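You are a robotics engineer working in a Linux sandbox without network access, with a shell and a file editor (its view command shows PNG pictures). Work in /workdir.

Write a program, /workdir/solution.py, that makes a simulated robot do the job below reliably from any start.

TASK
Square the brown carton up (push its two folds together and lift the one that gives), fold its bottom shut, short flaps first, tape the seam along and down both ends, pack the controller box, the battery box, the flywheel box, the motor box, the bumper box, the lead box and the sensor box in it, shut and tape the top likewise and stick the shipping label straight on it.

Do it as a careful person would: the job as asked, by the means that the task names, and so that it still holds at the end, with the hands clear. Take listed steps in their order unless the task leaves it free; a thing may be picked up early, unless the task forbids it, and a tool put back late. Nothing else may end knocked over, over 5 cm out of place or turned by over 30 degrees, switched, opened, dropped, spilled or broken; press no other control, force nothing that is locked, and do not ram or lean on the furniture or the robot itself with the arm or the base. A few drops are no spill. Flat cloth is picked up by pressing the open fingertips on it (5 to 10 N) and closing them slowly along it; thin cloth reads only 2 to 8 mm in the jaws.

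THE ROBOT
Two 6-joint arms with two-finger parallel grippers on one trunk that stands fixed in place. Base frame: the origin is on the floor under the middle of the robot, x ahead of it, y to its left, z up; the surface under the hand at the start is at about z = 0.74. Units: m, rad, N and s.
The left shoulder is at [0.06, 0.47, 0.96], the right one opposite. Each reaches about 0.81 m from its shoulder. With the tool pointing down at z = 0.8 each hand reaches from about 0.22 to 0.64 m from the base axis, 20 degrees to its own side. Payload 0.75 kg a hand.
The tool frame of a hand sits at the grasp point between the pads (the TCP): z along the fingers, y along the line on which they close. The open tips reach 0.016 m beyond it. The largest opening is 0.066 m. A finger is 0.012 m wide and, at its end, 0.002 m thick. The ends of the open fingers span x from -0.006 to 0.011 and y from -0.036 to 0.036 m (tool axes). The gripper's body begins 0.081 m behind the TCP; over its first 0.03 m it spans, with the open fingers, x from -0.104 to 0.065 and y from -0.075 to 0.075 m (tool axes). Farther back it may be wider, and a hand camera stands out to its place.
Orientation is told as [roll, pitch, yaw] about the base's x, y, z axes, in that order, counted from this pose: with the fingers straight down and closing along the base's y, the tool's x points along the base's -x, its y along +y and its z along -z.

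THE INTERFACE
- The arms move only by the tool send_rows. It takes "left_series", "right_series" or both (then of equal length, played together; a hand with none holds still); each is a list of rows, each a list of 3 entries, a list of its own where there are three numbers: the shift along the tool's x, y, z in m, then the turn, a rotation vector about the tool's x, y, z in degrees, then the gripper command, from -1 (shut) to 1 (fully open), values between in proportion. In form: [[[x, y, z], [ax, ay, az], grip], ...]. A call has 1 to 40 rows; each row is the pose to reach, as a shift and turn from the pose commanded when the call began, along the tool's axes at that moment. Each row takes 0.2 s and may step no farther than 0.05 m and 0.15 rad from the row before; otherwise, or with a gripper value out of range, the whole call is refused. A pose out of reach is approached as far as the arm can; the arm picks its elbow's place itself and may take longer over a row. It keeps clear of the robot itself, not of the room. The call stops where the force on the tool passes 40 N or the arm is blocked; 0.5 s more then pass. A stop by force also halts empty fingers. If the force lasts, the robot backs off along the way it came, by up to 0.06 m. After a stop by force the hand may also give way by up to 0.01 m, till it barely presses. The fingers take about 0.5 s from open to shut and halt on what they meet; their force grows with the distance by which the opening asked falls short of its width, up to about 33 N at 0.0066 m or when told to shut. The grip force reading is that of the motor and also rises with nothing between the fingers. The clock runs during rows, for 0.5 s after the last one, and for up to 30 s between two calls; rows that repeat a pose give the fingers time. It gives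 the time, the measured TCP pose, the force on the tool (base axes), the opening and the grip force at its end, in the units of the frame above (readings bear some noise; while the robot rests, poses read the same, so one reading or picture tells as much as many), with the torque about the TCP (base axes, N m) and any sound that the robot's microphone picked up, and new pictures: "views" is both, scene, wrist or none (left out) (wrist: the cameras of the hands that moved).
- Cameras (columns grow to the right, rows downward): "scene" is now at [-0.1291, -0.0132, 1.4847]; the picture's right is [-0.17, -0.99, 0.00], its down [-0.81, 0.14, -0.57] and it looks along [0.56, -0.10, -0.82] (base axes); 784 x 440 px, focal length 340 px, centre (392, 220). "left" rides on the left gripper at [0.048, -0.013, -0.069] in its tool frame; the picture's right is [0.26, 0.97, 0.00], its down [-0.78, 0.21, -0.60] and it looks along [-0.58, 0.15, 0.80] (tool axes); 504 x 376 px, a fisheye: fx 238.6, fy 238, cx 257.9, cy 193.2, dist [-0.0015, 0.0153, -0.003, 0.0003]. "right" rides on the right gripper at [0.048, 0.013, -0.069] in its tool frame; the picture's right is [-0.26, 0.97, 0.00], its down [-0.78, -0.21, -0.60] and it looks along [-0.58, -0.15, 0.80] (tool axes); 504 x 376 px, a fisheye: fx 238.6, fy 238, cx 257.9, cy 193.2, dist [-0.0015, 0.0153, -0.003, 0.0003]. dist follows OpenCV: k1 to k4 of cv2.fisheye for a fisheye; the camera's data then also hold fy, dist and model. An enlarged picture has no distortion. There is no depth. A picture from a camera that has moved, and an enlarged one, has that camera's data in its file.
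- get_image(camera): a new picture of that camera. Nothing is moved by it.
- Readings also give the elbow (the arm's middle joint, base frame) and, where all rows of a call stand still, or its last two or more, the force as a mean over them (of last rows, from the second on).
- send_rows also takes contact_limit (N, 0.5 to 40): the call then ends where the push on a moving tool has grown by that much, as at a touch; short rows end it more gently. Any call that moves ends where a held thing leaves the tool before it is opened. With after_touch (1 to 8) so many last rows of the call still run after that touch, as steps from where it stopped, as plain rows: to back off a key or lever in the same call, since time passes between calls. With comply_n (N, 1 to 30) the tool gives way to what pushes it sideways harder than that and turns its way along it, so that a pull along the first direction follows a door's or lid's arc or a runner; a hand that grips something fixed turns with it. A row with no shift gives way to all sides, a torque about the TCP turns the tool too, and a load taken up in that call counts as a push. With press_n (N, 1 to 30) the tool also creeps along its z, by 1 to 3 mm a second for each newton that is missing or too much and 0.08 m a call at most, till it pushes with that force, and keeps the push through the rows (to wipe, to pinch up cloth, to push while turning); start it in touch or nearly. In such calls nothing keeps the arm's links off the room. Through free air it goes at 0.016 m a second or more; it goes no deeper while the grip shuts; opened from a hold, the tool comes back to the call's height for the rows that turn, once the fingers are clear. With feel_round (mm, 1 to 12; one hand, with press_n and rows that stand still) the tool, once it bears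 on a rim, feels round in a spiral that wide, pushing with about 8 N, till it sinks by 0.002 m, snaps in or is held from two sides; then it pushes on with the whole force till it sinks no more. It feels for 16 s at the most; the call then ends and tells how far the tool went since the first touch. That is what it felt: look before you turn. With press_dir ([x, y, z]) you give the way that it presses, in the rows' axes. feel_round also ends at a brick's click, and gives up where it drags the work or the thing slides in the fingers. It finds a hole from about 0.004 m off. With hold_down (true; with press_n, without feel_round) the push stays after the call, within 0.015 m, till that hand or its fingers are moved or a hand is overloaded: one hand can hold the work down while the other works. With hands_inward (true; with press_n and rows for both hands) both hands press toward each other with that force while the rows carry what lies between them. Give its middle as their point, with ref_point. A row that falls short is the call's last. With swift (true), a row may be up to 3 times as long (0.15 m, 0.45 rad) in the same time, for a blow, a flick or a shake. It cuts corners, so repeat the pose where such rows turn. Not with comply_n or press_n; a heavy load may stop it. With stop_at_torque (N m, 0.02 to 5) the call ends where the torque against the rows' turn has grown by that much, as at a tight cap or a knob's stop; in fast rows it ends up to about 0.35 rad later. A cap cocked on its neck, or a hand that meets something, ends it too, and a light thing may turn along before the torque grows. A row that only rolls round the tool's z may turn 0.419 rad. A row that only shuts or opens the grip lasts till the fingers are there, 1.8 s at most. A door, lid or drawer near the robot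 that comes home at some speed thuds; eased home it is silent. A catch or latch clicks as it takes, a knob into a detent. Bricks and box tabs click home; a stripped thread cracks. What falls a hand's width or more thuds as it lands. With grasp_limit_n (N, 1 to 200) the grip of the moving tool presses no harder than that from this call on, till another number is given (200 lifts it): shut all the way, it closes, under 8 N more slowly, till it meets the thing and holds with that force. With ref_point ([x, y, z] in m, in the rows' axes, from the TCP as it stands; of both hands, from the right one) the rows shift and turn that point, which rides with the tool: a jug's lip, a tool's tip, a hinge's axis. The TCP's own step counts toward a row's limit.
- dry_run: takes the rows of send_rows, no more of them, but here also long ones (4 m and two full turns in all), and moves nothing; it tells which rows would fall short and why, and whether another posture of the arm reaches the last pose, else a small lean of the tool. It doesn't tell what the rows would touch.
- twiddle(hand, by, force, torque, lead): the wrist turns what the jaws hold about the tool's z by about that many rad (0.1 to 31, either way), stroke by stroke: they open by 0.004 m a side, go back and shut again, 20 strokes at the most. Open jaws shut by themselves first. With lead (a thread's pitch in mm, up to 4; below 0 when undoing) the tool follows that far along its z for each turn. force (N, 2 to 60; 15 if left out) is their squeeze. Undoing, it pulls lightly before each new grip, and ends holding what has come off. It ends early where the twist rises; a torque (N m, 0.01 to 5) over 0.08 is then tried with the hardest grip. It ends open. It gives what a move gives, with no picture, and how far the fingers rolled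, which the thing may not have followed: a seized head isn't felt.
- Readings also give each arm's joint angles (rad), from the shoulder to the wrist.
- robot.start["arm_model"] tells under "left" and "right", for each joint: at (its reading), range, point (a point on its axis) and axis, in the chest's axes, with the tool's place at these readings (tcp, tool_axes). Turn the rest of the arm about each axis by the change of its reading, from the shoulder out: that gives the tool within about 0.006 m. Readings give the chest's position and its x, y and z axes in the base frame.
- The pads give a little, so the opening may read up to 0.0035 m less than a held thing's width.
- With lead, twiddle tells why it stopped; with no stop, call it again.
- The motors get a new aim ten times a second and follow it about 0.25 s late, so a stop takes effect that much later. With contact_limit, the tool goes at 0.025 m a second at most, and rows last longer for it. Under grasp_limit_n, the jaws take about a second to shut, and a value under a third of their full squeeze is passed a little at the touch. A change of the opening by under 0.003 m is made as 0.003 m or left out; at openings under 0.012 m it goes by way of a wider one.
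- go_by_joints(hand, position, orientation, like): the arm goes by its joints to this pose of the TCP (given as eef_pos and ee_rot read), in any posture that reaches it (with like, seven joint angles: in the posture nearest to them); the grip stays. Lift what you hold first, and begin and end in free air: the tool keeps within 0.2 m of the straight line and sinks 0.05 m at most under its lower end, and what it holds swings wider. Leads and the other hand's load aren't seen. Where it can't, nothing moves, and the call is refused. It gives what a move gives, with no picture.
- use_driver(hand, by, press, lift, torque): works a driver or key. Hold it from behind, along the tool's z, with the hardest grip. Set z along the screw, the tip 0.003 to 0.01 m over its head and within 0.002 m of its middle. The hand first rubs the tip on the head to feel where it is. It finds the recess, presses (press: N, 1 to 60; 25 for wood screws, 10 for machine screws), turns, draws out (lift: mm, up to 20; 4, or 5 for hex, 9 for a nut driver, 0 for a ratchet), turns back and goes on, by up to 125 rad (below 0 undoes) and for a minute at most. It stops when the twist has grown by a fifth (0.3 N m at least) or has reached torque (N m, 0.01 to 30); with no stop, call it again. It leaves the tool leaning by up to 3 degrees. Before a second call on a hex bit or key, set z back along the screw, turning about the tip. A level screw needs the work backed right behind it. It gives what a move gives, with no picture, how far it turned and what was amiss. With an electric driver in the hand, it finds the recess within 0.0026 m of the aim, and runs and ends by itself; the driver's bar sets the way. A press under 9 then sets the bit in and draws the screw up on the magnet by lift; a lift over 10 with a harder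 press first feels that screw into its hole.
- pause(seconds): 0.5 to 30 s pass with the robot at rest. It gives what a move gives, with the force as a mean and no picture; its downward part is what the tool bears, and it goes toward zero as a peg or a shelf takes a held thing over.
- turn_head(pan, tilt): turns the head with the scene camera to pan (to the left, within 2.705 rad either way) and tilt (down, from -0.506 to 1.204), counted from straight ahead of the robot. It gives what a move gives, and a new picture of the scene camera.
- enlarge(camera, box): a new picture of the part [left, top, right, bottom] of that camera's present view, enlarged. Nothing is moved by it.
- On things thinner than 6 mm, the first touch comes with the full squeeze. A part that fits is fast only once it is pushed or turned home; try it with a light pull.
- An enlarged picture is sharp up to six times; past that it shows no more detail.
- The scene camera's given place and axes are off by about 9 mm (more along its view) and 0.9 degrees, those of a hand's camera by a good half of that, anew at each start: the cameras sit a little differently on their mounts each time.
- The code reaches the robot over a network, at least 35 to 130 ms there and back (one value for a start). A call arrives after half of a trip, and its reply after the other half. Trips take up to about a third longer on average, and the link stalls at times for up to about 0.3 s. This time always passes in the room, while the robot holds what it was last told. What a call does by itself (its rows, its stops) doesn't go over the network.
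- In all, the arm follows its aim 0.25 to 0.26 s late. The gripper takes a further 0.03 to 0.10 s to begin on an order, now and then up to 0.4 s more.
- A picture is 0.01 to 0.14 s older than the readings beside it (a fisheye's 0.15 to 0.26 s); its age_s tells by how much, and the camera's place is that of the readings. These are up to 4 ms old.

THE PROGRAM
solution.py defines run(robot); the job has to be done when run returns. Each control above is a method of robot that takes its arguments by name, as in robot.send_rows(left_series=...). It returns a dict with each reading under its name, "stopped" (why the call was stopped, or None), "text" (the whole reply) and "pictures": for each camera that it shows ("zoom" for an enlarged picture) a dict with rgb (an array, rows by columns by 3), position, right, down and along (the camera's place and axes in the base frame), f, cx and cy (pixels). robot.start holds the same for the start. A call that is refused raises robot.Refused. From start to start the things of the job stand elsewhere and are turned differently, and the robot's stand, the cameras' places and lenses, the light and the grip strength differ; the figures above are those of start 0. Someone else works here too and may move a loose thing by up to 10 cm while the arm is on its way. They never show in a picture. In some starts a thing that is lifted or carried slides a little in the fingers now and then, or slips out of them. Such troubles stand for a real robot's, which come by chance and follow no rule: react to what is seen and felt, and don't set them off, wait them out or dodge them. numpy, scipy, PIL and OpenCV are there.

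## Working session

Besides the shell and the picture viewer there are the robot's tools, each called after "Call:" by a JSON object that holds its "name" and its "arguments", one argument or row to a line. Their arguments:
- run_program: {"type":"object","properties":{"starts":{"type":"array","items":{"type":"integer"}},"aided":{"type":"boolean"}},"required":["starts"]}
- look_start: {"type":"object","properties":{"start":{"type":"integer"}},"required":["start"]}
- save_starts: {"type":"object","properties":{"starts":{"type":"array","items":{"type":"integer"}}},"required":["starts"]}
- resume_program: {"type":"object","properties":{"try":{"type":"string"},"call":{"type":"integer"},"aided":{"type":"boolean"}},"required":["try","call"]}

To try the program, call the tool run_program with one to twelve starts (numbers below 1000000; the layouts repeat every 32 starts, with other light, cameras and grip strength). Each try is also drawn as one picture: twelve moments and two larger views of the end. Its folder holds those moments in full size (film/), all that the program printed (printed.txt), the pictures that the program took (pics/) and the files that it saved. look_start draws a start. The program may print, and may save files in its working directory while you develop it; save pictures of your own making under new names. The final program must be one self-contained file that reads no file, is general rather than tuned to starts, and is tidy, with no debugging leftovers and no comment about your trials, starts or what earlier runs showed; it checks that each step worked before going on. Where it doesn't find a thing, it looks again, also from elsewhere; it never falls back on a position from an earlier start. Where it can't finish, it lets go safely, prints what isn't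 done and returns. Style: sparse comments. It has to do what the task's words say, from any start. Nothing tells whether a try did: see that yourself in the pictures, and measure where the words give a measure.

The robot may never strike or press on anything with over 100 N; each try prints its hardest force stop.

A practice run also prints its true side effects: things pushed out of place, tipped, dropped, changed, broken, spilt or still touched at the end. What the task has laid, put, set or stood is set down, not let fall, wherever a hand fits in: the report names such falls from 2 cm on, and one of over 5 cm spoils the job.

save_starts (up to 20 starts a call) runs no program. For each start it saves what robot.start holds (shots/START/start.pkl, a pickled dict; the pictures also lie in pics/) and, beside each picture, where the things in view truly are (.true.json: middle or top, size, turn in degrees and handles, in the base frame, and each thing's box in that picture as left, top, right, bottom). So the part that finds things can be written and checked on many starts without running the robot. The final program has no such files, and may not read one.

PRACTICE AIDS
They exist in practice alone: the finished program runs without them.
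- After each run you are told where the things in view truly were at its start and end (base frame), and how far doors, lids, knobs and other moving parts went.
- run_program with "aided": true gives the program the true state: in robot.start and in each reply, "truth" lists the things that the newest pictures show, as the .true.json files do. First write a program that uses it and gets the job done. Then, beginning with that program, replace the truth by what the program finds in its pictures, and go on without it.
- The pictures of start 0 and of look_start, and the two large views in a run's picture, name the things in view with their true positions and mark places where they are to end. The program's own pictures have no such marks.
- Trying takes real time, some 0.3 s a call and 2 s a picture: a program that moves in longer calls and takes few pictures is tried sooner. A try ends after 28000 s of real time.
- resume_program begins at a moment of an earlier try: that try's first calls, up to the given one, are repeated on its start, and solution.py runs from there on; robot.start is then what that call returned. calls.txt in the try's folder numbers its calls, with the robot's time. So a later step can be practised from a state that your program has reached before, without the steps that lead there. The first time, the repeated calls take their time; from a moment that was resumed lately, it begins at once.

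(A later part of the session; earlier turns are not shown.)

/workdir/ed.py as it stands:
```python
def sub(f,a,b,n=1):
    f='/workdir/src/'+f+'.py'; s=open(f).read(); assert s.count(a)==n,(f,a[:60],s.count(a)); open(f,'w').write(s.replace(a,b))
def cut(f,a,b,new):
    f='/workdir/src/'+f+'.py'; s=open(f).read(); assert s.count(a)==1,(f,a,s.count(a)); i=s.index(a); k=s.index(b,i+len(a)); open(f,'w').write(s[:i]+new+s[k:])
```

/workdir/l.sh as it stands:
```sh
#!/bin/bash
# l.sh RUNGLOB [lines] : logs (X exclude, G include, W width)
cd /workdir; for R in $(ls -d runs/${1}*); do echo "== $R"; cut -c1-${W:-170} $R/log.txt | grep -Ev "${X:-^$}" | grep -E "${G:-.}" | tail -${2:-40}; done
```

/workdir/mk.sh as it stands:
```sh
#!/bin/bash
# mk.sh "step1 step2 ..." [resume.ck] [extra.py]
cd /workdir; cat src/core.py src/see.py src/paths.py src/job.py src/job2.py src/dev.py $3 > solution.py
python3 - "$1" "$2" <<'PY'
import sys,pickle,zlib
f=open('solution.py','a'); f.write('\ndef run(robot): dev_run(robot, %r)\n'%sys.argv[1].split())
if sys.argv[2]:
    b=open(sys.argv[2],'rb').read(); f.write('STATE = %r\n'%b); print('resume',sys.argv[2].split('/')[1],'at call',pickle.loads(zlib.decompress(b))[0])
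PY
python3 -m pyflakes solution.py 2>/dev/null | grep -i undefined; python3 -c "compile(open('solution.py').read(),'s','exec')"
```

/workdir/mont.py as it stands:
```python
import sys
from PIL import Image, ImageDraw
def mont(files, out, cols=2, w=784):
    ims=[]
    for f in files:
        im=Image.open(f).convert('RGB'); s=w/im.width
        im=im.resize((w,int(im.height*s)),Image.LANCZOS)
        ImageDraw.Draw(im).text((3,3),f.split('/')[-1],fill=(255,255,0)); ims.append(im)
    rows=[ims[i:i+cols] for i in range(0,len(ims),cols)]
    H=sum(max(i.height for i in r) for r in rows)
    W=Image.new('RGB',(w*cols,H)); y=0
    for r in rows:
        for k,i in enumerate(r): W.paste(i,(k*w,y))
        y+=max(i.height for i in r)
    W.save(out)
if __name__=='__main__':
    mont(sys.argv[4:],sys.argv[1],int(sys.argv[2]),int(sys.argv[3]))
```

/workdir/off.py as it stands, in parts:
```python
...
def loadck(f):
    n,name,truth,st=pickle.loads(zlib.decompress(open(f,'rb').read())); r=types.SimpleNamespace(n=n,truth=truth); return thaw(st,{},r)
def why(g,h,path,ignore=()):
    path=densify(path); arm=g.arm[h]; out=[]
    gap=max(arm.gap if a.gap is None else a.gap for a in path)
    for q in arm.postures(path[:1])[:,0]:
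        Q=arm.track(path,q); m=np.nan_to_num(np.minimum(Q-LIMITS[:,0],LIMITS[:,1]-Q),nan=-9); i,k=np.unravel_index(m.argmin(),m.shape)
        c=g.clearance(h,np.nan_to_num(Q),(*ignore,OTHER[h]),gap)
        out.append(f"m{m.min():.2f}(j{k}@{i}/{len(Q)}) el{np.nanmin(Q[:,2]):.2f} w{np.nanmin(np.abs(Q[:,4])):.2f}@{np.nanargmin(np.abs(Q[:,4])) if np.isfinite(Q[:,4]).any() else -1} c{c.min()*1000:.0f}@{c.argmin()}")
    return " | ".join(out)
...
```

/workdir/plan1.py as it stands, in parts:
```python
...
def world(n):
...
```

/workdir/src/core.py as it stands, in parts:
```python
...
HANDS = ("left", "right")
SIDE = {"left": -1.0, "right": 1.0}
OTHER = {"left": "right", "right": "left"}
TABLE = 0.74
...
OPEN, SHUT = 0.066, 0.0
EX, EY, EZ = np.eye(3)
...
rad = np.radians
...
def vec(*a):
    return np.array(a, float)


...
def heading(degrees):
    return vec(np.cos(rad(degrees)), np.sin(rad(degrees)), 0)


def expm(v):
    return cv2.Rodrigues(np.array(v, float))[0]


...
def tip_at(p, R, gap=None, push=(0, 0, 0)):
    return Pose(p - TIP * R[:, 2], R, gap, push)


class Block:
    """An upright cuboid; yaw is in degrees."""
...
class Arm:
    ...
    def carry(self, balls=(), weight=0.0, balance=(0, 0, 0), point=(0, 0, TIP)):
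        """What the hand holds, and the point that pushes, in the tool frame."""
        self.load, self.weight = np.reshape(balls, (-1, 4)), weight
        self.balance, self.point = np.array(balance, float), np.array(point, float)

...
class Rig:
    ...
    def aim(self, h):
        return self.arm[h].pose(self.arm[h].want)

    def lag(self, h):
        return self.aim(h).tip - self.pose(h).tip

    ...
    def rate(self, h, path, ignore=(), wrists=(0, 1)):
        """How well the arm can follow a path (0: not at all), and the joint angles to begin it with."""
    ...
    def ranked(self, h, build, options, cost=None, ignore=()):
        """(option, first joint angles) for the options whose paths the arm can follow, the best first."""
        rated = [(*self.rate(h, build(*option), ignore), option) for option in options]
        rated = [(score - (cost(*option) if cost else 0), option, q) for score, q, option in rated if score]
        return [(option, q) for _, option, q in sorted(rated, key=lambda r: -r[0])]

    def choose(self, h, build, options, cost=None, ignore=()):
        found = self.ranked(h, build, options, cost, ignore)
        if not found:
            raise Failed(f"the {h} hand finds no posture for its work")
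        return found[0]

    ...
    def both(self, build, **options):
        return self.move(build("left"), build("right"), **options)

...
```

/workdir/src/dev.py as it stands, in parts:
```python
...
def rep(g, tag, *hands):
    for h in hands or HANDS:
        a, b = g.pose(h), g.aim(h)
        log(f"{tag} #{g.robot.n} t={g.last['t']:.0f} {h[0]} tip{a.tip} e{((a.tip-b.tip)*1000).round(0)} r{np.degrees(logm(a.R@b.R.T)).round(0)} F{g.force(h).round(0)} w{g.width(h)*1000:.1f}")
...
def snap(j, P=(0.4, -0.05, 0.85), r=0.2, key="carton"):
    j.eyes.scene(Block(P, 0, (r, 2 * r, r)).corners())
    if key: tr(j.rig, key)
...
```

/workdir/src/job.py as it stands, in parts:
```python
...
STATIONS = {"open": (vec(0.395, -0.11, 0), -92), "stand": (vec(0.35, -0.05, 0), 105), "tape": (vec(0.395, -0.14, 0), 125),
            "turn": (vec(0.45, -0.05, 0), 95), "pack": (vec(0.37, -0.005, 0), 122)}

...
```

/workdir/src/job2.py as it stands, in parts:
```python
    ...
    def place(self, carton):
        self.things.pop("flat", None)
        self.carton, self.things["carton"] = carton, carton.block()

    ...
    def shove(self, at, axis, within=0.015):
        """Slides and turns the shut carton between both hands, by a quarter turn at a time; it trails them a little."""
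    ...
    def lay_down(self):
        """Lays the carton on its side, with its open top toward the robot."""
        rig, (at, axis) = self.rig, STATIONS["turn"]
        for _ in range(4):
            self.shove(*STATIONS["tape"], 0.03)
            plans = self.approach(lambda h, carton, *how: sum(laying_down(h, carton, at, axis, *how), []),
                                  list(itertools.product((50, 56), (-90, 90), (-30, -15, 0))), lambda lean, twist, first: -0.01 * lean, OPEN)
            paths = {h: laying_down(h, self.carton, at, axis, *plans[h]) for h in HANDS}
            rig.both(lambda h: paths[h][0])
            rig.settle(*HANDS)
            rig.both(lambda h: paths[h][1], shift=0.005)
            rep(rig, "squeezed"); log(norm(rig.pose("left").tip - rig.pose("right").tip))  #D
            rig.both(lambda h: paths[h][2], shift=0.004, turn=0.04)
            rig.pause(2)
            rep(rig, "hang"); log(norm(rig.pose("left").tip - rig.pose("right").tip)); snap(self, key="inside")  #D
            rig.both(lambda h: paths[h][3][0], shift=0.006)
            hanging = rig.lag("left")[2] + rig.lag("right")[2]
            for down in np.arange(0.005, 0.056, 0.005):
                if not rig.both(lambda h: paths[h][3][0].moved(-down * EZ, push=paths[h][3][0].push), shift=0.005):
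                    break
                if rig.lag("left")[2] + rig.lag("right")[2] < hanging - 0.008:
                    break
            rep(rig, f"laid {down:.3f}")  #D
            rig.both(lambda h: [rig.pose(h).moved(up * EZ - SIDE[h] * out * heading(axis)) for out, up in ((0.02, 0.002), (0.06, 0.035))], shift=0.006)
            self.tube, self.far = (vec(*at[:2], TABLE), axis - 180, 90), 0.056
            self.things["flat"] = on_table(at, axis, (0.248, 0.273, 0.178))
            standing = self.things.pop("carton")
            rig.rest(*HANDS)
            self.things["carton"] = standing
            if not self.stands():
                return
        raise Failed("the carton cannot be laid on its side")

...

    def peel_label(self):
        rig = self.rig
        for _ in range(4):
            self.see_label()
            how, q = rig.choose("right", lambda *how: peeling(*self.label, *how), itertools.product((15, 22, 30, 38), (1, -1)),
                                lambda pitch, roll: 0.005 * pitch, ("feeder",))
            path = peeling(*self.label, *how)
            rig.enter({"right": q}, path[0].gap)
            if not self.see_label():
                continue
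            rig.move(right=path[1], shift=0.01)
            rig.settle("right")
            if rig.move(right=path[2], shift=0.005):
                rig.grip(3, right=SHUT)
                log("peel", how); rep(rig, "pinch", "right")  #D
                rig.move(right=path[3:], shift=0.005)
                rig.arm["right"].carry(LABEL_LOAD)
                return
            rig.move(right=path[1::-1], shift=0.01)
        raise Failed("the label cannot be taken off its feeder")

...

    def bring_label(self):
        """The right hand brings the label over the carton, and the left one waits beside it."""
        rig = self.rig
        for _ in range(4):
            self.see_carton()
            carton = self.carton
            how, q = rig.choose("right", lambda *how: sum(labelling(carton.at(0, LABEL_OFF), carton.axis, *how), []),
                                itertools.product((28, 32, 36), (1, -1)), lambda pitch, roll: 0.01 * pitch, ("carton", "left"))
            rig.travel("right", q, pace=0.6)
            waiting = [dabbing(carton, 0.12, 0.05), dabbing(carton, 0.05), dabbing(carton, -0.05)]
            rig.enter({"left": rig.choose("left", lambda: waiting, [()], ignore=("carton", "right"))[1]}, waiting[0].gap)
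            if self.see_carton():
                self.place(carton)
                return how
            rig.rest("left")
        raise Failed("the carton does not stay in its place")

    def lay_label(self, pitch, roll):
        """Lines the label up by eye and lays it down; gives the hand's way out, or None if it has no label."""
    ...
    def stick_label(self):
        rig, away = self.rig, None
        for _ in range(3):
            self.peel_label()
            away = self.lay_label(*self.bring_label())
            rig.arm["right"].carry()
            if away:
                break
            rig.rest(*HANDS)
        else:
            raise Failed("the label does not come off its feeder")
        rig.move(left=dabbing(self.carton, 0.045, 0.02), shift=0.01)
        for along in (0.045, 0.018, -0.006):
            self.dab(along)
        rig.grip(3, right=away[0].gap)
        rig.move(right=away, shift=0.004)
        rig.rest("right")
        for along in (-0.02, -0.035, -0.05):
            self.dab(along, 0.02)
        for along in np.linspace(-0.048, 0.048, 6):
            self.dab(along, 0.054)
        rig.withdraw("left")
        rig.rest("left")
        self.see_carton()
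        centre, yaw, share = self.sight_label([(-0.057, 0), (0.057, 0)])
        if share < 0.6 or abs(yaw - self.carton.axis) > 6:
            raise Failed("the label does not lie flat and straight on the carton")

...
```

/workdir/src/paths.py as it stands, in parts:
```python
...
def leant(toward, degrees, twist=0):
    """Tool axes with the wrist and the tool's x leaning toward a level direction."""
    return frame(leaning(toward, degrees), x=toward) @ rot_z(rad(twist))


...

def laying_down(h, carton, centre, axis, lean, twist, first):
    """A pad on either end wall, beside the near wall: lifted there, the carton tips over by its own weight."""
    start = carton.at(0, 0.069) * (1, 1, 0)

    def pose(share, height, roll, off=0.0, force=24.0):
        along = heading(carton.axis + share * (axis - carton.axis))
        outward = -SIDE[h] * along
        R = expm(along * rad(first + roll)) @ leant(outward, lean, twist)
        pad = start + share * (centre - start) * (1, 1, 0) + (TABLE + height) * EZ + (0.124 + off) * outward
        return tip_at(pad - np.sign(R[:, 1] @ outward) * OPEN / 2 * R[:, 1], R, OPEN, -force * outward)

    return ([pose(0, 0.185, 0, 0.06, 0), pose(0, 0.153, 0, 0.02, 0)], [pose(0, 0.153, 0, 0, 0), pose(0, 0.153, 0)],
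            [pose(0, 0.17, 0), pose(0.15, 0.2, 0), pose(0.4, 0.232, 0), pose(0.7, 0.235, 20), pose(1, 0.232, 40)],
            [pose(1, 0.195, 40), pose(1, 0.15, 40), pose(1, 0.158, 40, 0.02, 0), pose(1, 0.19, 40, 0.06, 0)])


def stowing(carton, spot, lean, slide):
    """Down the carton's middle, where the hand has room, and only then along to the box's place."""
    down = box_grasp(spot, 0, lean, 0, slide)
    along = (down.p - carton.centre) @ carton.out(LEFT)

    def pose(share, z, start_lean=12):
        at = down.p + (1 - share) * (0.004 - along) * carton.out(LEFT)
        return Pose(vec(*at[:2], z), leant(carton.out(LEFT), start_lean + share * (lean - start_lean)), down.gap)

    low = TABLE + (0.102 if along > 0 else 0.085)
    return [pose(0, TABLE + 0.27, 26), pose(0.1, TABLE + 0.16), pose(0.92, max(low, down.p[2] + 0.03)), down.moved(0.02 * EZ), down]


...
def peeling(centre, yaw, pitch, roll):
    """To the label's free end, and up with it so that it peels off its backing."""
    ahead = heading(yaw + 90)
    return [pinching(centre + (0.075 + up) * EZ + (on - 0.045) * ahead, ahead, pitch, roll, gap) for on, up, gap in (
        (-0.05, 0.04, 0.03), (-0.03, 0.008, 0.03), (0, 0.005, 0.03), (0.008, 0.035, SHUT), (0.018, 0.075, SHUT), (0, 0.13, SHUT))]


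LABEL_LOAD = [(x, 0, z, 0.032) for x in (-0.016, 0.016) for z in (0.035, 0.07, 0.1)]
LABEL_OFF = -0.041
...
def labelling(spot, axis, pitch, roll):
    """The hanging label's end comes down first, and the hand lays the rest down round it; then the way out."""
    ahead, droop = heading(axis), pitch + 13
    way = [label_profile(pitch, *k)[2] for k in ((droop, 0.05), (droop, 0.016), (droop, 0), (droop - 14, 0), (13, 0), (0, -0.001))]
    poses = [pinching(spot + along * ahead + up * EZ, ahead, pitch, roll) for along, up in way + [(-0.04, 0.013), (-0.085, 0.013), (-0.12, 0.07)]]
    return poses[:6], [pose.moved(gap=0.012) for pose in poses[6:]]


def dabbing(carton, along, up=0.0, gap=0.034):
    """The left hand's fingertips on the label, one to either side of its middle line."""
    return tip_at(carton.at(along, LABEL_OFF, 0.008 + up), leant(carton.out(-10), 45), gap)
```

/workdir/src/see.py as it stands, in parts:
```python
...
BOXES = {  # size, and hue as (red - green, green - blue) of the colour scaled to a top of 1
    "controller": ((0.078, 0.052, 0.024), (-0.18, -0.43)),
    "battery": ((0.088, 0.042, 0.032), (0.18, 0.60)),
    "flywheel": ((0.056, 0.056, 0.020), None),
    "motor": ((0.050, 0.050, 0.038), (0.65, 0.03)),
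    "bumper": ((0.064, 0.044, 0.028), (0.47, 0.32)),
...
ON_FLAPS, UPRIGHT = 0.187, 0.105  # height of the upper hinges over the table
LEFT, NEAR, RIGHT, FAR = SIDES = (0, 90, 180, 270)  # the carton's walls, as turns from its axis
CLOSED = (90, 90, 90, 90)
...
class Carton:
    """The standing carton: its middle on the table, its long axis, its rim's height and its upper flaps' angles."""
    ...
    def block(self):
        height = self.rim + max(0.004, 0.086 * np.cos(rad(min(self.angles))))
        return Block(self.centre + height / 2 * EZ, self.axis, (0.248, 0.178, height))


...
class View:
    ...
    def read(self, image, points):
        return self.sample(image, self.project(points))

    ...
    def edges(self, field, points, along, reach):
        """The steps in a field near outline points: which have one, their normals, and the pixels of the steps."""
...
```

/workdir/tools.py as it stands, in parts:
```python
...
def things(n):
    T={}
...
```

```bash
cd /workdir && W=200 G='^CK|FAIL|STOP|^taped|REFUSED|DONE' X='CK (calib|survey|square|clear|stand|turn_r|lay)' ./l.sh 105 9
```

```text
== runs/105_start0
   #697 go_by_joints REFUSED it found no way there; nothing moved
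CK pack #758 t=1533
taped [0.27 0.2  0.18]
CK tape_top1 #874 t=1755
taped [0.26 0.24 0.24]
CK tape_top2 #967 t=1958
   #981 go_by_joints REFUSED it found no way there; nothing moved
CK stick_label #1034 t=2074
DONE
== runs/105_start1
taped [0.38 0.32 0.28]
CK tape_bottom1 #334 t=738
taped [0.34 0.31 0.3 ]
CK tape_bottom2 #427 t=944
FAIL #449 turn_upright:2088>stand_up:1663>see_tube:1531 Failed('the carton is not to be seen')
FAIL #454 turn_upright:2088>stand_up:1663>see_tube:1531 Failed('the carton is not to be seen')
== runs/105_start2
   #126 send_rows STOP stopped in row 1 (left hand): the force on the tool passed its limit at 44 N (the readings are from after the stop); the
FAIL #166 clear:1515><genexpr>:1515>shift_box:1462>take:1401>seek_box:1369>search_table:1366 Failed('the bumper box is not to be seen')
FAIL #189 clear:1515><genexpr>:1515>shift_box:1462>take:1401>seek_box:1369>search_table:1366 Failed('the bumper box is not to be seen')
== runs/105_start4
   #134 go_by_joints REFUSED it found no way there; nothing moved
taped [0.26 0.23 0.22]
CK tape_bottom1 #377 t=812
taped [0.27 0.24 0.23]
CK tape_bottom2 #467 t=1016
FAIL #489 lay_down:2058>shove:1723>see_carton:1634 Failed('the carton is not to be seen')
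FAIL #494 lay_down:2058>shove:1723>see_carton:1634 Failed('the carton is not to be seen')
== runs/105_start5
CK tape_bottom2 #434 t=977
CK turn_upright #482 t=1083
CK pack #767 t=1536
taped [0.27 0.19 0.17]
CK tape_top1 #892 t=1772
taped [0.26 0.24 0.2 ]
CK tape_top2 #987 t=1979
CK stick_label #1056 t=2088
DONE
== runs/105_start6
   #179 send_rows STOP stopped in row 36 (left hand): the force on the tool passed its limit at 41 N (the readings are from after the stop); th
taped [0.28 0.23 0.2 ]
CK tape_bottom1 #333 t=765
taped [0.21 0.2  0.19]
CK tape_bottom2 #426 t=974
FAIL #565 lay_down:2085 Failed('the carton cannot be laid on its side')
FAIL #695 lay_down:2085 Failed('the carton cannot be laid on its side')
```

```bash
cd /workdir && ls runs/105_start0/film | tail -3; python3 -c "
from PIL import Image
im=Image.open('runs/105_start0/film.png'); print(im.size); w,h=im.size; im.crop((0,int(h*.6),w,h)).resize((1200,int(h*.4*1200/w))).save('pics/m.png')"; grep -h "label" runs/105_start[05]/log.txt | grep -v survey | cut -c1-130; for s in 1 4 6; do grep -E "^laid|^stands|^hang" runs/105_start$s/log.txt | cut -c1-110 | sed -n 2,6p; done
```

```text
09_1435s.png
10_1768s.png
11_2074s.png
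(1280, 1000)
   label [ 7. -3.] -1.2 share 0.54 true [17. -6.] -1.0 tilt 139 [0.854, 0.924]
   label [2. 2.] 0.1 share 0.54 true [11.  0.] 1.0 tilt 138 [0.852, 0.923]
   label [21. -3.] 0.9 share 0.88 true [23. -3.] 1.0 tilt 176 [0.844, 0.848]
CK stick_label #1034 t=2074
   label [14.  5.] 1.1 share 0.48 true [23.  3.] 1.0 tilt 41 [0.849, 0.92]
   label [-2. -1.] -0.2 share 0.49 true [ 7. -4.] 0.0 tilt 42 [0.85, 0.921]
   label [-2. -3.] -0.8 share 1.00 true [ 2. -2.] 0.0 tilt 0 [0.845, 0.845]
CK stick_label #1056 t=2088
hang #441 t=981 l tip[0.45  0.051 0.992] e[-1. -2. -3.] r[ 1. -0. -1.] F[-5. 20. -0.] w65.9
hang #441 t=981 r tip[ 0.468 -0.154  0.999] e[-3.  0.  3.] r[-1. -1.  1.] F[ -1. -19.   0.] w65.9
laid 0.005 #444 t=984 l tip[0.454 0.052 0.962] e[ 2. -1.  9.] r[-0. -0.  0.] F[-0. 22. 11.] w65.9
laid 0.005 #444 t=984 r tip[ 0.469 -0.154  0.967] e[-2. -0. 12.] r[ 0. -1.  1.] F[  3. -24.  11.] w65.9
stands 0.22 0.24
hang #481 t=1053 l tip[0.45  0.052 0.991] e[-1. -2. -3.] r[ 1. -0. -1.] F[-5. 20. -1.] w66.1
hang #481 t=1053 r tip[ 0.469 -0.154  0.996] e[-2.  0. -1.] r[-1. -0.  1.] F[ -3. -20.  -1.] w66.1
laid 0.005 #484 t=1056 l tip[0.453 0.053 0.962] e[ 1. -0.  9.] r[-0. -0.  0.] F[-0. 22. 13.] w66.1
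laid 0.005 #484 t=1056 r tip[ 0.469 -0.153  0.964] e[-2.  1. 10.] r[ 0. -1.  0.] F[  2. -22.  12.] w66.1
stands 0.24 0.23
hang #453 t=1045 l tip[0.456 0.051 0.988] e[-2. -3. -4.] r[ 1. -1. -1.] F[-5. 22. -2.] w65.9
hang #453 t=1045 r tip[ 0.468 -0.154  0.994] e[-2. -0. -3.] r[-1. -0.  1.] F[ -1. -21.  -1.] w65.9
laid 0.025 #460 t=1052 l tip[0.463 0.054 0.956] e[ 6.  0. 27.] r[-2. -1.  1.] F[ 2. 24. 18.] w65.9
laid 0.025 #460 t=1052 r tip[ 0.474 -0.155  0.958] e[ 4. -1. 23.] r[ 1. -1. -1.] F[  7. -26.  24.] w65.9
stands 0.9 0.83
```

View /workdir/pics/m.png

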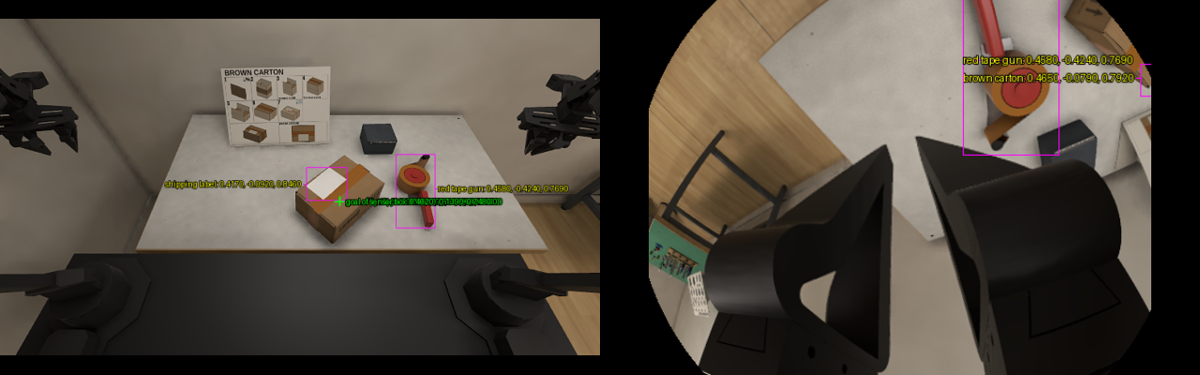

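```bash
cd /workdir && python3 - <<'E'
from ed import *
cut('paths','def laying_down(','def stowing(','''def laying_down(h, carton, centre, axis, lean, twist, first):
    """A pad on either end wall, beside the near wall: lifted there, the carton tips by its own weight. It is set down
    at a slant, so that its flaps' edge stays behind on the table and tips it the rest of the way."""
    start = carton.at(0, 0.069) * (1, 1, 0)

    def pose(share, height, roll, short=0.0, off=0.0, force=24.0):
        along = heading(carton.axis + share * (axis - carton.axis))
        outward = -SIDE[h] * along
        R = expm(along * rad(first + roll)) @ leant(outward, lean, twist)
        pad = start + share * (centre + short * heading(axis + NEAR) - start) * (1, 1, 0) + (TABLE + height) * EZ + (0.124 + off) * outward
        return tip_at(pad - np.sign(R[:, 1] @ outward) * OPEN / 2 * R[:, 1], R, OPEN, -force * outward)

    return ([pose(0, 0.185, 0, 0, 0.06, 0), pose(0, 0.153, 0, 0, 0.02, 0)], [pose(0, 0.153, 0, force=0), pose(0, 0.153, 0)],
            [pose(0, 0.17, 0), pose(0.15, 0.2, 0, 0.07), pose(0.4, 0.232, 0, 0.07), pose(0.7, 0.235, 15, 0.07), pose(1, 0.228, 30, 0.07)],
            [pose(1, 0.2, 35, 0.05), pose(1, 0.182, 40, 0.025), pose(1, 0.168, 40, 0.005)] + [pose(1, k, 40) for k in (0.163, 0.158, 0.153, 0.148, 0.143)],
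            [pose(1, 0.158, 40, 0, 0.02, 0), pose(1, 0.19, 40, 0, 0.06, 0)])


''')
cut('job2','''            rig.both(lambda h: paths[h][3][0], shift=0.006)''','''            self.tube, self.far = (vec''','''            for i in range(len(paths["left"][3])):
                moved = rig.both(lambda h: paths[h][3][i], shift=0.005)
                rep(rig, f"laid {i}")  #D
                if not moved or i > 2 and rig.lag("left")[2] + rig.lag("right")[2] < -0.006:
                    break
            snap(self, key="inside")  #D
            rig.both(lambda h: [rig.pose(h).moved(push=rig.aim(h).push), rig.pose(h).moved(push=0.3 * rig.aim(h).push)] + paths[h][4], shift=0.005)
            snap(self, key="inside")  #D
''')
sub('job2','''        rig, (at, axis) = self.rig, STATIONS["turn"]
''','''        rig, (at, axis) = self.rig, STATIONS["turn"]
        at = at + max(self.edges[0] + 0.168 - at[0], 0) * EX
''')
sub('job2','''                rig.arm["right"].carry(LABEL_LOAD)
                return
''','''                rig.arm["right"].carry(LABEL_LOAD)
                return how[1]
''')
sub('job2','def bring_label(self):','def bring_label(self, roll):')
sub('job2','itertools.product((28, 32, 36), (1, -1)), lambda pitch, roll: 0.01 * pitch,','itertools.product((28, 32, 36), (roll,)), lambda pitch, roll: 0.01 * pitch,')
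sub('job2','''            self.peel_label()
            away = self.lay_label(*self.bring_label())''','''            away = self.lay_label(*self.bring_label(self.peel_label()))''')
E
grep -h "^peel" runs/105_start[05]/log.txt; cat > t1.py <<'E'
exec(open('off.py').read())
for s in (0,5):
    j=loadck(f'runs/105_start{s}/tape_top2.ck'); g=j.rig
    print([ (o,round(g.rate('right',peeling(*j.label,*o),('feeder',))[0],2)) for o in itertools.product((15,30),(1,-1))], j.label[1])
    g.arm['right'].carry(LABEL_LOAD)
    for ax in (115,125,135):
        c=Carton(j.carton.centre,ax,UPRIGHT,CLOSED)
        print(ax,[ (o,round(g.rate('right',sum(labelling(c.at(0,LABEL_OFF),c.axis,*o),[]),('carton','left'))[0],2)) for o in itertools.product((28,36),(1,-1))])
for yaw in (-120,-105,-90,-75,-58):
  for c in ((.65,-.39),(.72,-.29),(.70,-.40),(.65,-.28)):
    print([max(round(g.rate('right',peeling(vec(*c,TABLE),yaw,p,r),('feeder','handle','roll','carton'))[0],1) for p in (15,22,30,38)) for r in (1,-1)],end='')
  print()
j=loadck(f'runs/105_start4/tape_bottom2.ck'); g=j.rig
for x in (.45,.466):
  for h in HANDS: print(x,h,max((round(g.rate(h,sum(laying_down(h,j.carton,vec(x,-.05,0),95,*o),[]),('carton',OTHER[h]))[0],2),o) for o in itertools.product((50, 56), (-90, 90), (-30, -15, 0))))
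E
python3 t1.py | sed 's/np.float64//g'
```

```text
peel (15, 1)
peel (38, 1)
[((15, 1), (1.72)), ((15, -1), 0.0), ((30, 1), (1.78)), ((30, -1), (1.7))] -88.44971219883112
115 [((28, 1), (1.88)), ((28, -1), (1.87)), ((36, 1), (1.88)), ((36, -1), (1.85))]
125 [((28, 1), (1.88)), ((28, -1), (1.86)), ((36, 1), (1.88)), ((36, -1), (1.81))]
135 [((28, 1), (1.73)), ((28, -1), (1.72)), ((36, 1), (1.81)), ((36, -1), (1.79))]
[((15, 1), 0.0), ((15, -1), 0.0), ((30, 1), 0.0), ((30, -1), 0.0)] -88.79020571545915
115 [((28, 1), (1.88)), ((28, -1), (1.87)), ((36, 1), (1.88)), ((36, -1), (1.86))]
125 [((28, 1), (1.88)), ((28, -1), (1.87)), ((36, 1), (1.88)), ((36, -1), (1.87))]
135 [((28, 1), (1.82)), ((28, -1), (1.81)), ((36, 1), (1.87)), ((36, -1), (1.85))]
[(1.9), (1.9)][0.0, 0.0][(1.7), (1.8)][0.0, 0.0]
[(1.8), (1.8)][0.0, 0.0][(1.8), (1.8)][0.0, 0.0]
[(1.6), (1.6)][0.0, 0.0][(1.7), (1.7)][0.0, 0.0]
[(1.6), (1.6)][0.0, 0.0][0.0, 0.0][0.0, 0.0]
[(1.8), (1.7)][0.0, 0.0][0.0, 0.0][0.0, 0.0]
0.45 left ((1.79), (50, -90, -15))
0.45 right ((1.88), (56, 90, 0))
0.466 left ((1.79), (50, -90, -15))
0.466 right ((1.88), (56, 90, 0))
```

```bash
cd /workdir && sed -n 1,200p plan1.py | head -32 | cut -c1-220; cat > t1.py <<'E'
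exec(open('off.py').read())
j=loadck(f'runs/105_start5/tape_top2.ck'); g=j.rig
for c in ((.72,-.29),(.65,-.28)):
  for p in (15,30,38): print(c,p,why(g,'right',peeling(vec(*c,TABLE),-95,p,1),('feeder','handle','roll','carton')))
for p in (15,30,38): print(p,why(g,'right',peeling(*j.label,p,1),('feeder',)))
print({k:(b.centre,b.size) for k,b in g.things.items()})
E
python3 t1.py | cut -c1-400
```

```text
# offline planning check of clear() with true positions
exec(open('tools.py').read()); exec(compile(open('src/paths.py').read(),'src/paths.py','exec')); exec(compile(open('src/job.py').read()+open('src/job2.py').read(),'job','exec'))
import types,time
log=lambda *a: None
EDG=[[0.23, 0.5], [0.23, 0.44], [0.25, 0.51], [0.25, 0.55], [0.23, 0.5], [0.22, 0.5], [0.29, 0.61], [0.29, 0.59], [0.23, 0.42], [0.22, 0.65], [0.26, 0.45], [0.23, 0.53], [0.26, 0.55], [0.29, 0.56], [0.23, 0.5], [0.25, 0.
def world(n):
    T=things(n); j=Job(types.SimpleNamespace(start=pickle.load(open(f'shots/{n}/start.pkl','rb')))); g=j.rig; g.last=dict(g.last)
    for h in HANDS: g.last[h+'_joint angles']=np.insert(REST,2,0); g.arm[h].lose(REST)
    g.rest=lambda *a: None; j.survey=lambda: None; j.edges=EDG[n]
    t=T['brown carton inside']; u=heading(t['yaw']); j.flat=(vec(*t['top'][:2],TABLE)+.085*u+.045*np.cross(EZ,u),t['yaw']); j.things['flat']=on_table(*j.flat,(.41,.273,.012))
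    for k in BOXES:
        if k+' box' in T: t=T[k+' box']; j.things[k]=Block(t['centre'],t['yaw'],t['size'])
        else: j.things[k]=on_table(vec(.6,-.1,0),30,BOXES[k][0])
    t=T.get('red tape gun')
    if t: c=vec(*t['handles'][0][:2],TABLE); j.note_gun(types.SimpleNamespace(find_gun=lambda:(c,t['yaw'],1)))
    elif not j.note_gun(View(g.robot.start['pictures']['scene'])): j.note_gun(types.SimpleNamespace(find_gun=lambda:(vec(.38,-.44,TABLE),0,1)))
    t=T.get('shipping label',dict(centre=(.68,-.33),yaw=-90)); j.note_label(types.SimpleNamespace(find_label=lambda k:(vec(*t['centre'][:2],TABLE),t['yaw'],1)))
    return j
if __name__=='__main__':
  ims=[]
  for n in range(16):
    j=world(n); out=[]; t0=time.time(); im=np.full((240,420,3),255,np.uint8)
    def poly(b,c,th=1): P=b.corners()[[0,2,6,4]]; cv2.polylines(im,[np.int32(np.c_[(.68-P[:,1])*400,(.75-P[:,0])*400])],True,c,th)
    for k in BOXES: poly(j.things[k],(180,180,180))
    j.take=lambda h,name,how,q: out.append(f'{name[:3]}{h[0]}{how}') or True
    j.put=lambda h,name,spot,*a: j.things.__setitem__(name,spot)
    try: j.clear()
    except Failed as e: out.append('FAIL')
    print(n,' '.join(out).replace(', ',','),round(time.time()-t0))
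    for b in j.work_room(): poly(b,(200,150,80))
    for k in BOXES: poly(j.things[k],(0,0,255),2)
    poly(Block((j.edges[0]+.3,j.edges[1]-.64,0),0,(.6,1.28,0)),(0,150,0)); ims.append(im)
(0.72, -0.29) 15 m0.37(j1@4/11) el1.59 w0.58@10 c23@8 | m0.37(j1@4/11) el1.59 w0.65@10 c23@8
(0.72, -0.29) 30 m-0.10(j5@10/11) el1.48 w0.39@8 c19@8 | m0.45(j1@4/11) el1.48 w0.47@8 c19@8
(0.72, -0.29) 38 m-0.57(j5@10/11) el1.38 w0.36@4 c17@8 | m0.47(j1@4/11) el1.38 w0.43@4 c17@8
(0.65, -0.28) 15 m0.47(j1@4/11) el1.86 w0.71@10 c28@4 | m0.47(j1@4/11) el1.86 w0.78@10 c28@4
(0.65, -0.28) 30 m0.17(j5@10/11) el1.77 w0.47@8 c60@4 | m0.58(j1@4/11) el1.77 w0.55@8 c60@4
(0.65, -0.28) 38 m-0.27(j5@10/11) el1.69 w0.41@6 c76@4 | m0.61(j1@4/11) el1.69 w0.48@6 c76@4
15 m0.20(j3@4/11) el2.07 w0.58@10 c-32@4 | m0.54(j1@4/11) el2.07 w0.66@10 c-32@4
30 m0.29(j3@2/11) el1.97 w0.17@10 c-0@4 | m0.67(j1@4/11) el1.97 w0.25@10 c-0@4
38 m-0.65(j5@10/11) el1.89 w0.10@8 c9@2 | m0.71(j1@4/11) el1.89 w0.17@8 c9@2
{'deck': (array([-0.31,  0.  ,  0.42]), array([1.   , 1.6  , 0.835])), 'mast': (array([-0.17,  0.  ,  1.2 ]), array([0.16, 0.2 , 0.8 ])), 'leaflet': (array([0.92, 0.  , 0.9 ]), array([0.4, 0.7, 0.4])), 'feeder': (array([ 0.664, -0.385,  0.782]), array([0.135, 0.155, 0.085])), 'carton': (array([ 0.378, -0.147,  0.794]), array([0.248, 0.178, 0.109])), 'handle': (array([ 0.336, -0.478,  0.763]), arra
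```

```bash
cd /workdir && cat > t1.py <<'E'
exec(open('off.py').read())
for n in range(16):
    j=world(n); g=j.rig
    for k in list(BOXES)+['flat']: del g.things[k]
    g.things["leaflet"] = Block((0.92, 0, 0.9), 0, (0.4, 0.7, 0.4))
    at,ax=STATIONS['tape']; at=at+max(j.edges[0]+.115-at[0],0)*EX
    out=[]
    for c in (Carton(at,ax,UPRIGHT,CLOSED),None):
        g.things.pop('carton',None)
        if c: g.things['carton']=c.block()
        out.append(" ".join(f"{max(g.rate('right',peeling(*j.label,p,r),('feeder',))[0] for r in (1,-1)):.1f}" for p in (15,22,30,38,45)))
    print(n,j.label[0][:2],round(j.label[1]),'gun',j.gun[0][:2],round(j.gun[1]),*out,sep=' | ')
E
python3 t1.py | cut -c1-400
```

```text
0 | [ 0.682 -0.331] | -88 | gun | [ 0.36  -0.418] | -10 | 1.8 1.8 1.8 1.8 1.8 | 1.8 1.8 1.8 1.8 1.8
1 | [ 0.673 -0.392] | -104 | gun | [ 0.346 -0.489] | 1 | 1.8 1.9 1.9 1.9 1.9 | 1.9 1.9 1.9 1.9 1.9
2 | [ 0.675 -0.374] | -58 | gun | [ 0.354 -0.455] | 10 | 0.0 0.0 0.0 1.8 1.8 | 0.0 0.0 0.0 1.8 1.8
3 | [ 0.668 -0.286] | -66 | gun | [ 0.356 -0.424] | -1 | 0.0 0.0 0.0 1.7 1.7 | 0.0 0.0 0.0 1.7 1.7
4 | [ 0.696 -0.303] | -105 | gun | [ 0.365 -0.513] | 11 | 0.0 0.0 0.0 1.7 1.9 | 1.9 1.9 1.9 1.9 1.9
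5 | [ 0.653 -0.381] | -88 | gun | [ 0.322 -0.464] | 18 | 0.0 0.0 0.0 1.7 1.6 | 0.0 0.0 0.0 1.7 1.6
6 | [ 0.72  -0.287] | -95 | gun | [ 0.4   -0.406] | -1 | 0.0 1.8 1.9 1.9 1.9 | 1.9 1.9 1.9 1.9 1.9
7 | [ 0.717 -0.24 ] | -90 | gun | [ 0.395 -0.374] | 6 | 0.0 0.0 0.0 0.0 1.7 | 1.9 1.9 1.9 1.9 1.9
8 | [ 0.748 -0.349] | -96 | gun | [ 0.402 -0.561] | -4 | 0.0 0.0 0.0 0.0 0.0 | 0.0 0.0 0.0 0.0 0.0
9 | [ 0.706 -0.189] | -83 | gun | [ 0.38 -0.44] | 0 | 0.0 0.0 0.0 0.0 0.0 | 1.9 1.9 1.8 1.8 1.9
10 | [ 0.708 -0.419] | -99 | gun | [ 0.387 -0.521] | -9 | 1.9 1.9 1.8 1.8 1.8 | 1.9 1.9 1.8 1.8 1.8
11 | [ 0.667 -0.29 ] | -90 | gun | [ 0.336 -0.437] | 4 | 0.0 1.8 1.8 1.8 1.8 | 1.9 1.9 1.9 1.8 1.8
12 | [ 0.668 -0.261] | -90 | gun | [ 0.363 -0.462] | 19 | 0.0 0.0 0.0 0.0 0.0 | 1.9 1.9 1.9 1.9 1.9
13 | [ 0.741 -0.263] | -118 | gun | [ 0.397 -0.438] | -10 | 0.0 0.0 0.0 0.0 0.0 | 0.0 0.0 0.0 0.0 0.0
14 | [ 0.734 -0.302] | -80 | gun | [ 0.361 -0.569] | 26 | 1.8 1.7 0.0 0.0 1.5 | 1.8 1.7 0.0 0.0 1.5
15 | [ 0.667 -0.29 ] | -90 | gun | [ 0.367 -0.451] | 7 | 0.0 1.8 1.8 1.8 1.8 | 1.9 1.9 1.9 1.8 1.8
```

```bash
cd /workdir && python3 - <<'E'
from ed import *
sub('job2','''            how, q = rig.choose("right", lambda *how: peeling(*self.label, *how), itertools.product((15, 22, 30, 38), (1, -1)),
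                                lambda pitch, roll: 0.005 * pitch, ("feeder",))
            path''','''            if not self.label_ways(38):
                self.shove(*STATIONS["label"], 0.025)
            how, q = next(iter(self.label_ways(45)), (None, None))
            if how is None:
                break
            path''')
sub('job2','''    def peel_label(self):
''','''    def label_ways(self, steepest):
        options = [(pitch, roll) for pitch in (15, 22, 30, 38, 45) for roll in (1, -1) if pitch <= steepest]
        return self.rig.ranked("right", lambda *how: peeling(*self.label, *how), options, lambda pitch, roll: 0.007 * pitch, ("feeder", "leaflet"))

    def peel_label(self):
        """Takes the label off its feeder; gives the side that the hand is rolled to."""
''')
sub('job','''"pack": (vec(0.37, -0.005, 0), 122)}''','''"pack": (vec(0.37, -0.005, 0), 122), "label": (vec(0.385, -0.02, 0), 122)}''')
E
cat > t1.py <<'E'
exec(open('off.py').read())
for n in range(16):
    j=world(n); g=j.rig
    for k in list(BOXES)+['flat']: del g.things[k]
    at,ax=STATIONS['tape']; at=at+max(j.edges[0]+.115-at[0],0)*EX
    out=[]
    for c in (Carton(at,ax,UPRIGHT,CLOSED),Carton(*STATIONS['label'],UPRIGHT,CLOSED)):
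        j.place(c); w=j.label_ways(45); out.append(w and w[0][0])
    print(n,*out,end=' ; ')
print()
for d in ((0,0,0),(.02,0,5),(-.02,0,-5),(0,.02,-5),(0,-.02,5)):
    c=Carton(STATIONS['label'][0]+vec(*d[:2],0),122+d[2],UPRIGHT,CLOSED); j.place(c); g.arm['right'].carry(LABEL_LOAD)
    print([round(g.rate('right',sum(labelling(c.at(0,LABEL_OFF),c.axis,*o),[]),('carton','left'))[0],2) for o in itertools.product((28,36),(1,-1))], g.rate('left',[dabbing(c, 0.12, 0.05), dabbing(c, 0.05), dabbing(c, -0.05)],('carton','right'))[0])
E
python3 t1.py | sed 's/np.float64//g'; ./mk.sh "$(cat ALL | sed 's/ pack.*//')" runs/105_start4/tape_bottom2.ck
```

```text
0 (15, 1) (15, 1) ; 1 (22, 1) (15, -1) ; 2 (38, -1) (38, -1) ; 3 (38, -1) (38, -1) ; 4 (45, -1) (15, -1) ; 5 (38, 1) (38, 1) ; 6 (22, 1) (15, -1) ; 7 (45, -1) (15, -1) ; 8 (15, 1) (15, 1) ; 9 [] (15, 1) ; 10 (15, 1) (15, 1) ; 11 (22, 1) (15, -1) ; 12 [] (15, -1) ; 13 (38, -1) (22, -1) ; 14 (15, 1) (15, 1) ; 15 (22, 1) (15, -1) ; 
[(1.83), (1.81), (1.86), (1.83)] 1.8047582477547928
[0.0, 0.0, 0.0, 0.0] 1.761012118358389
[(1.88), (1.86), (1.88), (1.86)] 1.8415692983195249
[(1.86), (1.84), (1.88), (1.86)] 1.8687489234247823
[(1.78), (1.73), (1.82), (1.74)] 1.7182766427247178
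resume 105_start4 at call 467
```

```bash
cd /workdir && python3 - <<'E'
from ed import *
sub('job','"label": (vec(0.385, -0.02, 0), 122)','"label": (vec(0.37, -0.025, 0), 119)')
sub('job2','self.shove(*STATIONS["label"], 0.025)','self.shove(*STATIONS["label"], 0.018)')
E
sed -i 's/122+d/119+d/' t1.py; python3 t1.py | sed 's/np.float64//g' | cut -c1-330; ./mk.sh "$(cat ALL | sed 's/ pack.*//')" runs/105_start4/tape_bottom2.ck
```

```text
0 (15, 1) (15, 1) ; 1 (22, 1) (15, -1) ; 2 (38, -1) (38, -1) ; 3 (38, -1) (38, -1) ; 4 (45, -1) (15, -1) ; 5 (38, 1) (38, 1) ; 6 (22, 1) (15, -1) ; 7 (45, -1) (15, -1) ; 8 (15, 1) (15, 1) ; 9 [] (15, 1) ; 10 (15, 1) (15, 1) ; 11 (22, 1) (15, -1) ; 12 [] (15, -1) ; 13 (38, -1) (22, -1) ; 14 (15, 1) (15, 1) ; 15 (22, 1) (15, -1) ;
[(1.88), (1.86), (1.88), (1.86)] 1.8219608523399209
[(1.79), (1.76), (1.83), (1.78)] 1.7818649873489756
[(1.88), (1.86), (1.88), (1.86)] 1.8562342484936303
[(1.88), (1.86), (1.88), (1.86)] 1.8729812704817677
[(1.86), (1.79), (1.88), (1.82)] 1.7438383598178684
resume 105_start4 at call 467
```

Call:
{"name": "resume_program", "arguments": {
  "try": "105_start4",
  "call": 467,
  "aided": true
}}

```text
start 4: the program ran to its end; ended at 1118 s after 43 calls; force stops 0; side effects: none; picture: runs/106_start4/film.png
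truly, at the start (base frame, m): controller box middle [0.466, 0.359, 0.752], turned -38.0 degrees; brown carton inside top [0.353, -0.086, 0.828], turned -99.0 degrees; battery box middle [0.438, 0.121, 0.756], turned 152.0 degrees; flywheel box middle [0.603, -0.037, 0.75], turned 142.0 degrees; motor box middle [0.294, 0.127, 0.759], turned -130.0 degrees; bumper box middle [0.623, 0.192, 0.754], turned -89.0 degrees; lead box middle [0.578, 0.109, 0.753], turned -19.0 degrees; sensor box middle [0.404, 0.208, 0.751], turned -10.0 degrees; shipping label middle [0.696, -0.303, 0.815], turned -105.0 degrees; brown carton left bottom flap middle [0.314, -0.044, 0.749], turned to 0.0 degrees (shut 90.0, open 0.0); brown carton front bottom flap middle [0.305, -0.079, 0.742], turned to 0.0 degrees (shut 90.0, open 0.0); brown carton left wall middle [0.403, -0.059, 0.749], turned to 2.0 degrees (shut 90.0, open 0.0); brown carton back bottom flap middle [0.278, -0.246, 0.752], turned to 0.0 degrees (shut 90.0, open 0.0); brown carton back wall middle [0.37, -0.261, 0.752], turned to 178.0 degrees (shut 90.0, open 0.0); brown carton left top flap middle [0.492, -0.073, 0.749], turned to 0.0 degrees (shut 90.0, open 0.0); brown carton front top flap middle [0.49, -0.108, 0.742], turned to 0.0 degrees (shut 90.0, open 0.0)
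truly, at the end (base frame, m): brown carton middle [0.262, -0.067, 0.792], turned 105.0 degrees; controller box middle [0.466, 0.359, 0.752], turned -38.0 degrees; brown carton inside top [0.346, -0.044, 0.748], turned 105.0 degrees; battery box middle [0.343, 0.241, 0.756], turned 1.0 degrees; flywheel box middle [0.558, 0.42, 0.75], turned 91.0 degrees; motor box middle [0.331, 0.331, 0.759], turned -180.0 degrees; bumper box middle [0.462, 0.241, 0.754], turned 179.0 degrees; lead box middle [0.407, 0.435, 0.753], turned -179.0 degrees; sensor box middle [0.328, 0.421, 0.751], turned -90.0 degrees; shipping label middle [0.696, -0.303, 0.815], turned -105.0 degrees; red tape gun middle [0.451, -0.478, 0.769], turned 11.0 degrees; brown carton left top flap middle [0.379, -0.164, 0.882], turned to 0.1 degrees (shut 90.0, open 0.0)
truly, parts that move: brown carton left bottom flap turns from 90 (shut) to 0 (open) degrees: 0 at the start, 0 to 154.3 on the way, 90.4 at the end; brown carton front bottom flap turns from 90 (shut) to 0 (open) degrees: 0 at the start, -0.5 to 90.4 on the way, 90.4 at the end; brown carton left wall turns from 90 (shut) to 0 (open) degrees: 2 at the start, 2 to 135 on the way, 92 at the end; brown carton back bottom flap turns from 90 (shut) to 0 (open) degrees: 0 at the start, -0.8 to 90.4 on the way, 90.2 at the end; brown carton back wall turns from 90 (shut) to 0 (open) degrees: 178 at the start, 45 to 178 on the way, 88 at the end; brown carton left top flap turns from 90 (shut) to 0 (open) degrees: 0 at the start, -0.2 to 1.9 on the way, 0.1 at the end; brown carton front top flap turns from 90 (shut) to 0 (open) degrees: 0 at the start, -1 to 1.3 on the way, 1.2 at the end; brown carton back top flap turns from 90 (shut) to 0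 (open) degrees: 0 at the start, -0.3 to 2.3 on the way, 0.3 at the end
```

```bash
cd /workdir && X='laid.* l tip|carton \[|hang.* l tip' W=120 ./l.sh 106 26
```

```text
== runs/106_start4
agree 2.34 {'left': (50, -90, -15), 'right': (56, 90, -15)}
squeezed #478 t=1034 l tip[ 0.287 -0.093  0.923] e[ 2. -0.  5.] r[-0. -0. -0.] F[-12.  21.  -2.] w66.1
squeezed #478 t=1034 r tip[ 0.393 -0.272  0.92 ] e[-1. -1.  1.] r[ 0. -0.  0.] F[ 15. -19.   2.] w66.1
0.20750342151844775
hang #481 t=1050 r tip[ 0.396 -0.159  0.996] e[-1.  2.  1.] r[-0. -1.  1.] F[  0. -17.   0.] w66.1
0.20586663441329414
   T 
laid 0 #483 t=1052 r tip[ 0.42  -0.159  0.98 ] e[ 1. -0. 14.] r[ 1. -1.  0.] F[ -2. -24.  12.] w66.1
laid 1 #484 t=1054 r tip[ 0.448 -0.158  0.96 ] e[ 2. -1. 13.] r[ 1. -1.  0.] F[ -1. -20.  10.] w66.1
laid 2 #485 t=1056 r tip[ 0.47  -0.157  0.956] e[ 4. -2. 24.] r[ 1. -1. -1.] F[  0. -24.  18.] w66.1
laid 3 #486 t=1057 r tip[ 0.476 -0.156  0.955] e[ 6. -2. 27.] r[ 1. -1. -2.] F[ -1. -24.  20.] w66.1
   T 
   T 
stands 0.74 0.82
CK lay_down #492 t=1071
   tube [ 0.438 -0.03 ] -85 shear 90 share 0.84 err [ 3. -8.] -180 92.1 92.1
agree 1.8 {'left': (15, 90), 'right': (15, 90)}
   tube [ 0.433 -0.03 ] -85 shear 90 share 0.84 err [-3. -9.] -180 92.1 92.1
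pinch #504 t=1098 l tip[0.334 0.082 0.882] e[ 2. -2. -1.] r[ 0.  0. -0.] F[-1.  3.  2.] w2.7
pinch #504 t=1098 r tip[ 0.353 -0.157  0.883] e[1. 2. 0.] r[ 1.  0. -0.] F[-1. -4.  2.] w2.3
stood #505 t=1104 l tip[0.368 0.081 0.892] e[-2. -1.  1.] r[-0.  0. -1.] F[-1.  0.  2.] w2.7
stood #505 t=1104 r tip[ 0.434 -0.153  0.895] e[0. 1. 5.] r[ 1. -0. -1.] F[ 4.  3. 16.] w2.3
stands 0.8 0.64
CK turn_upright #510 t=1118
DONE
```

```bash
cd /workdir && grep "laid.* l tip" runs/106_start4/log.txt | cut -c1-100; f=($(ls runs/106_start4/pics/*zoom.png)); python3 mont.py pics/m.png 3 440 ${f[@]: -7:3}
```

```text
laid 0 #483 t=1052 l tip[0.399 0.047 0.979] e[-1. -2. 15.] r[-0. -1. -0.] F[-6. 24. 12.] w66.1
laid 1 #484 t=1054 l tip[0.427 0.048 0.963] e[ 0. -3. 18.] r[-0. -0.  0.] F[-4. 21. 12.] w66.1
laid 2 #485 t=1056 l tip[0.451 0.051 0.959] e[ 4. -2. 28.] r[-1. -0.  2.] F[-4. 23. 18.] w66.1
laid 3 #486 t=1057 l tip[0.457 0.052 0.958] e[ 5. -2. 32.] r[-2. -0.  2.] F[-4. 23. 19.] w66.1
```

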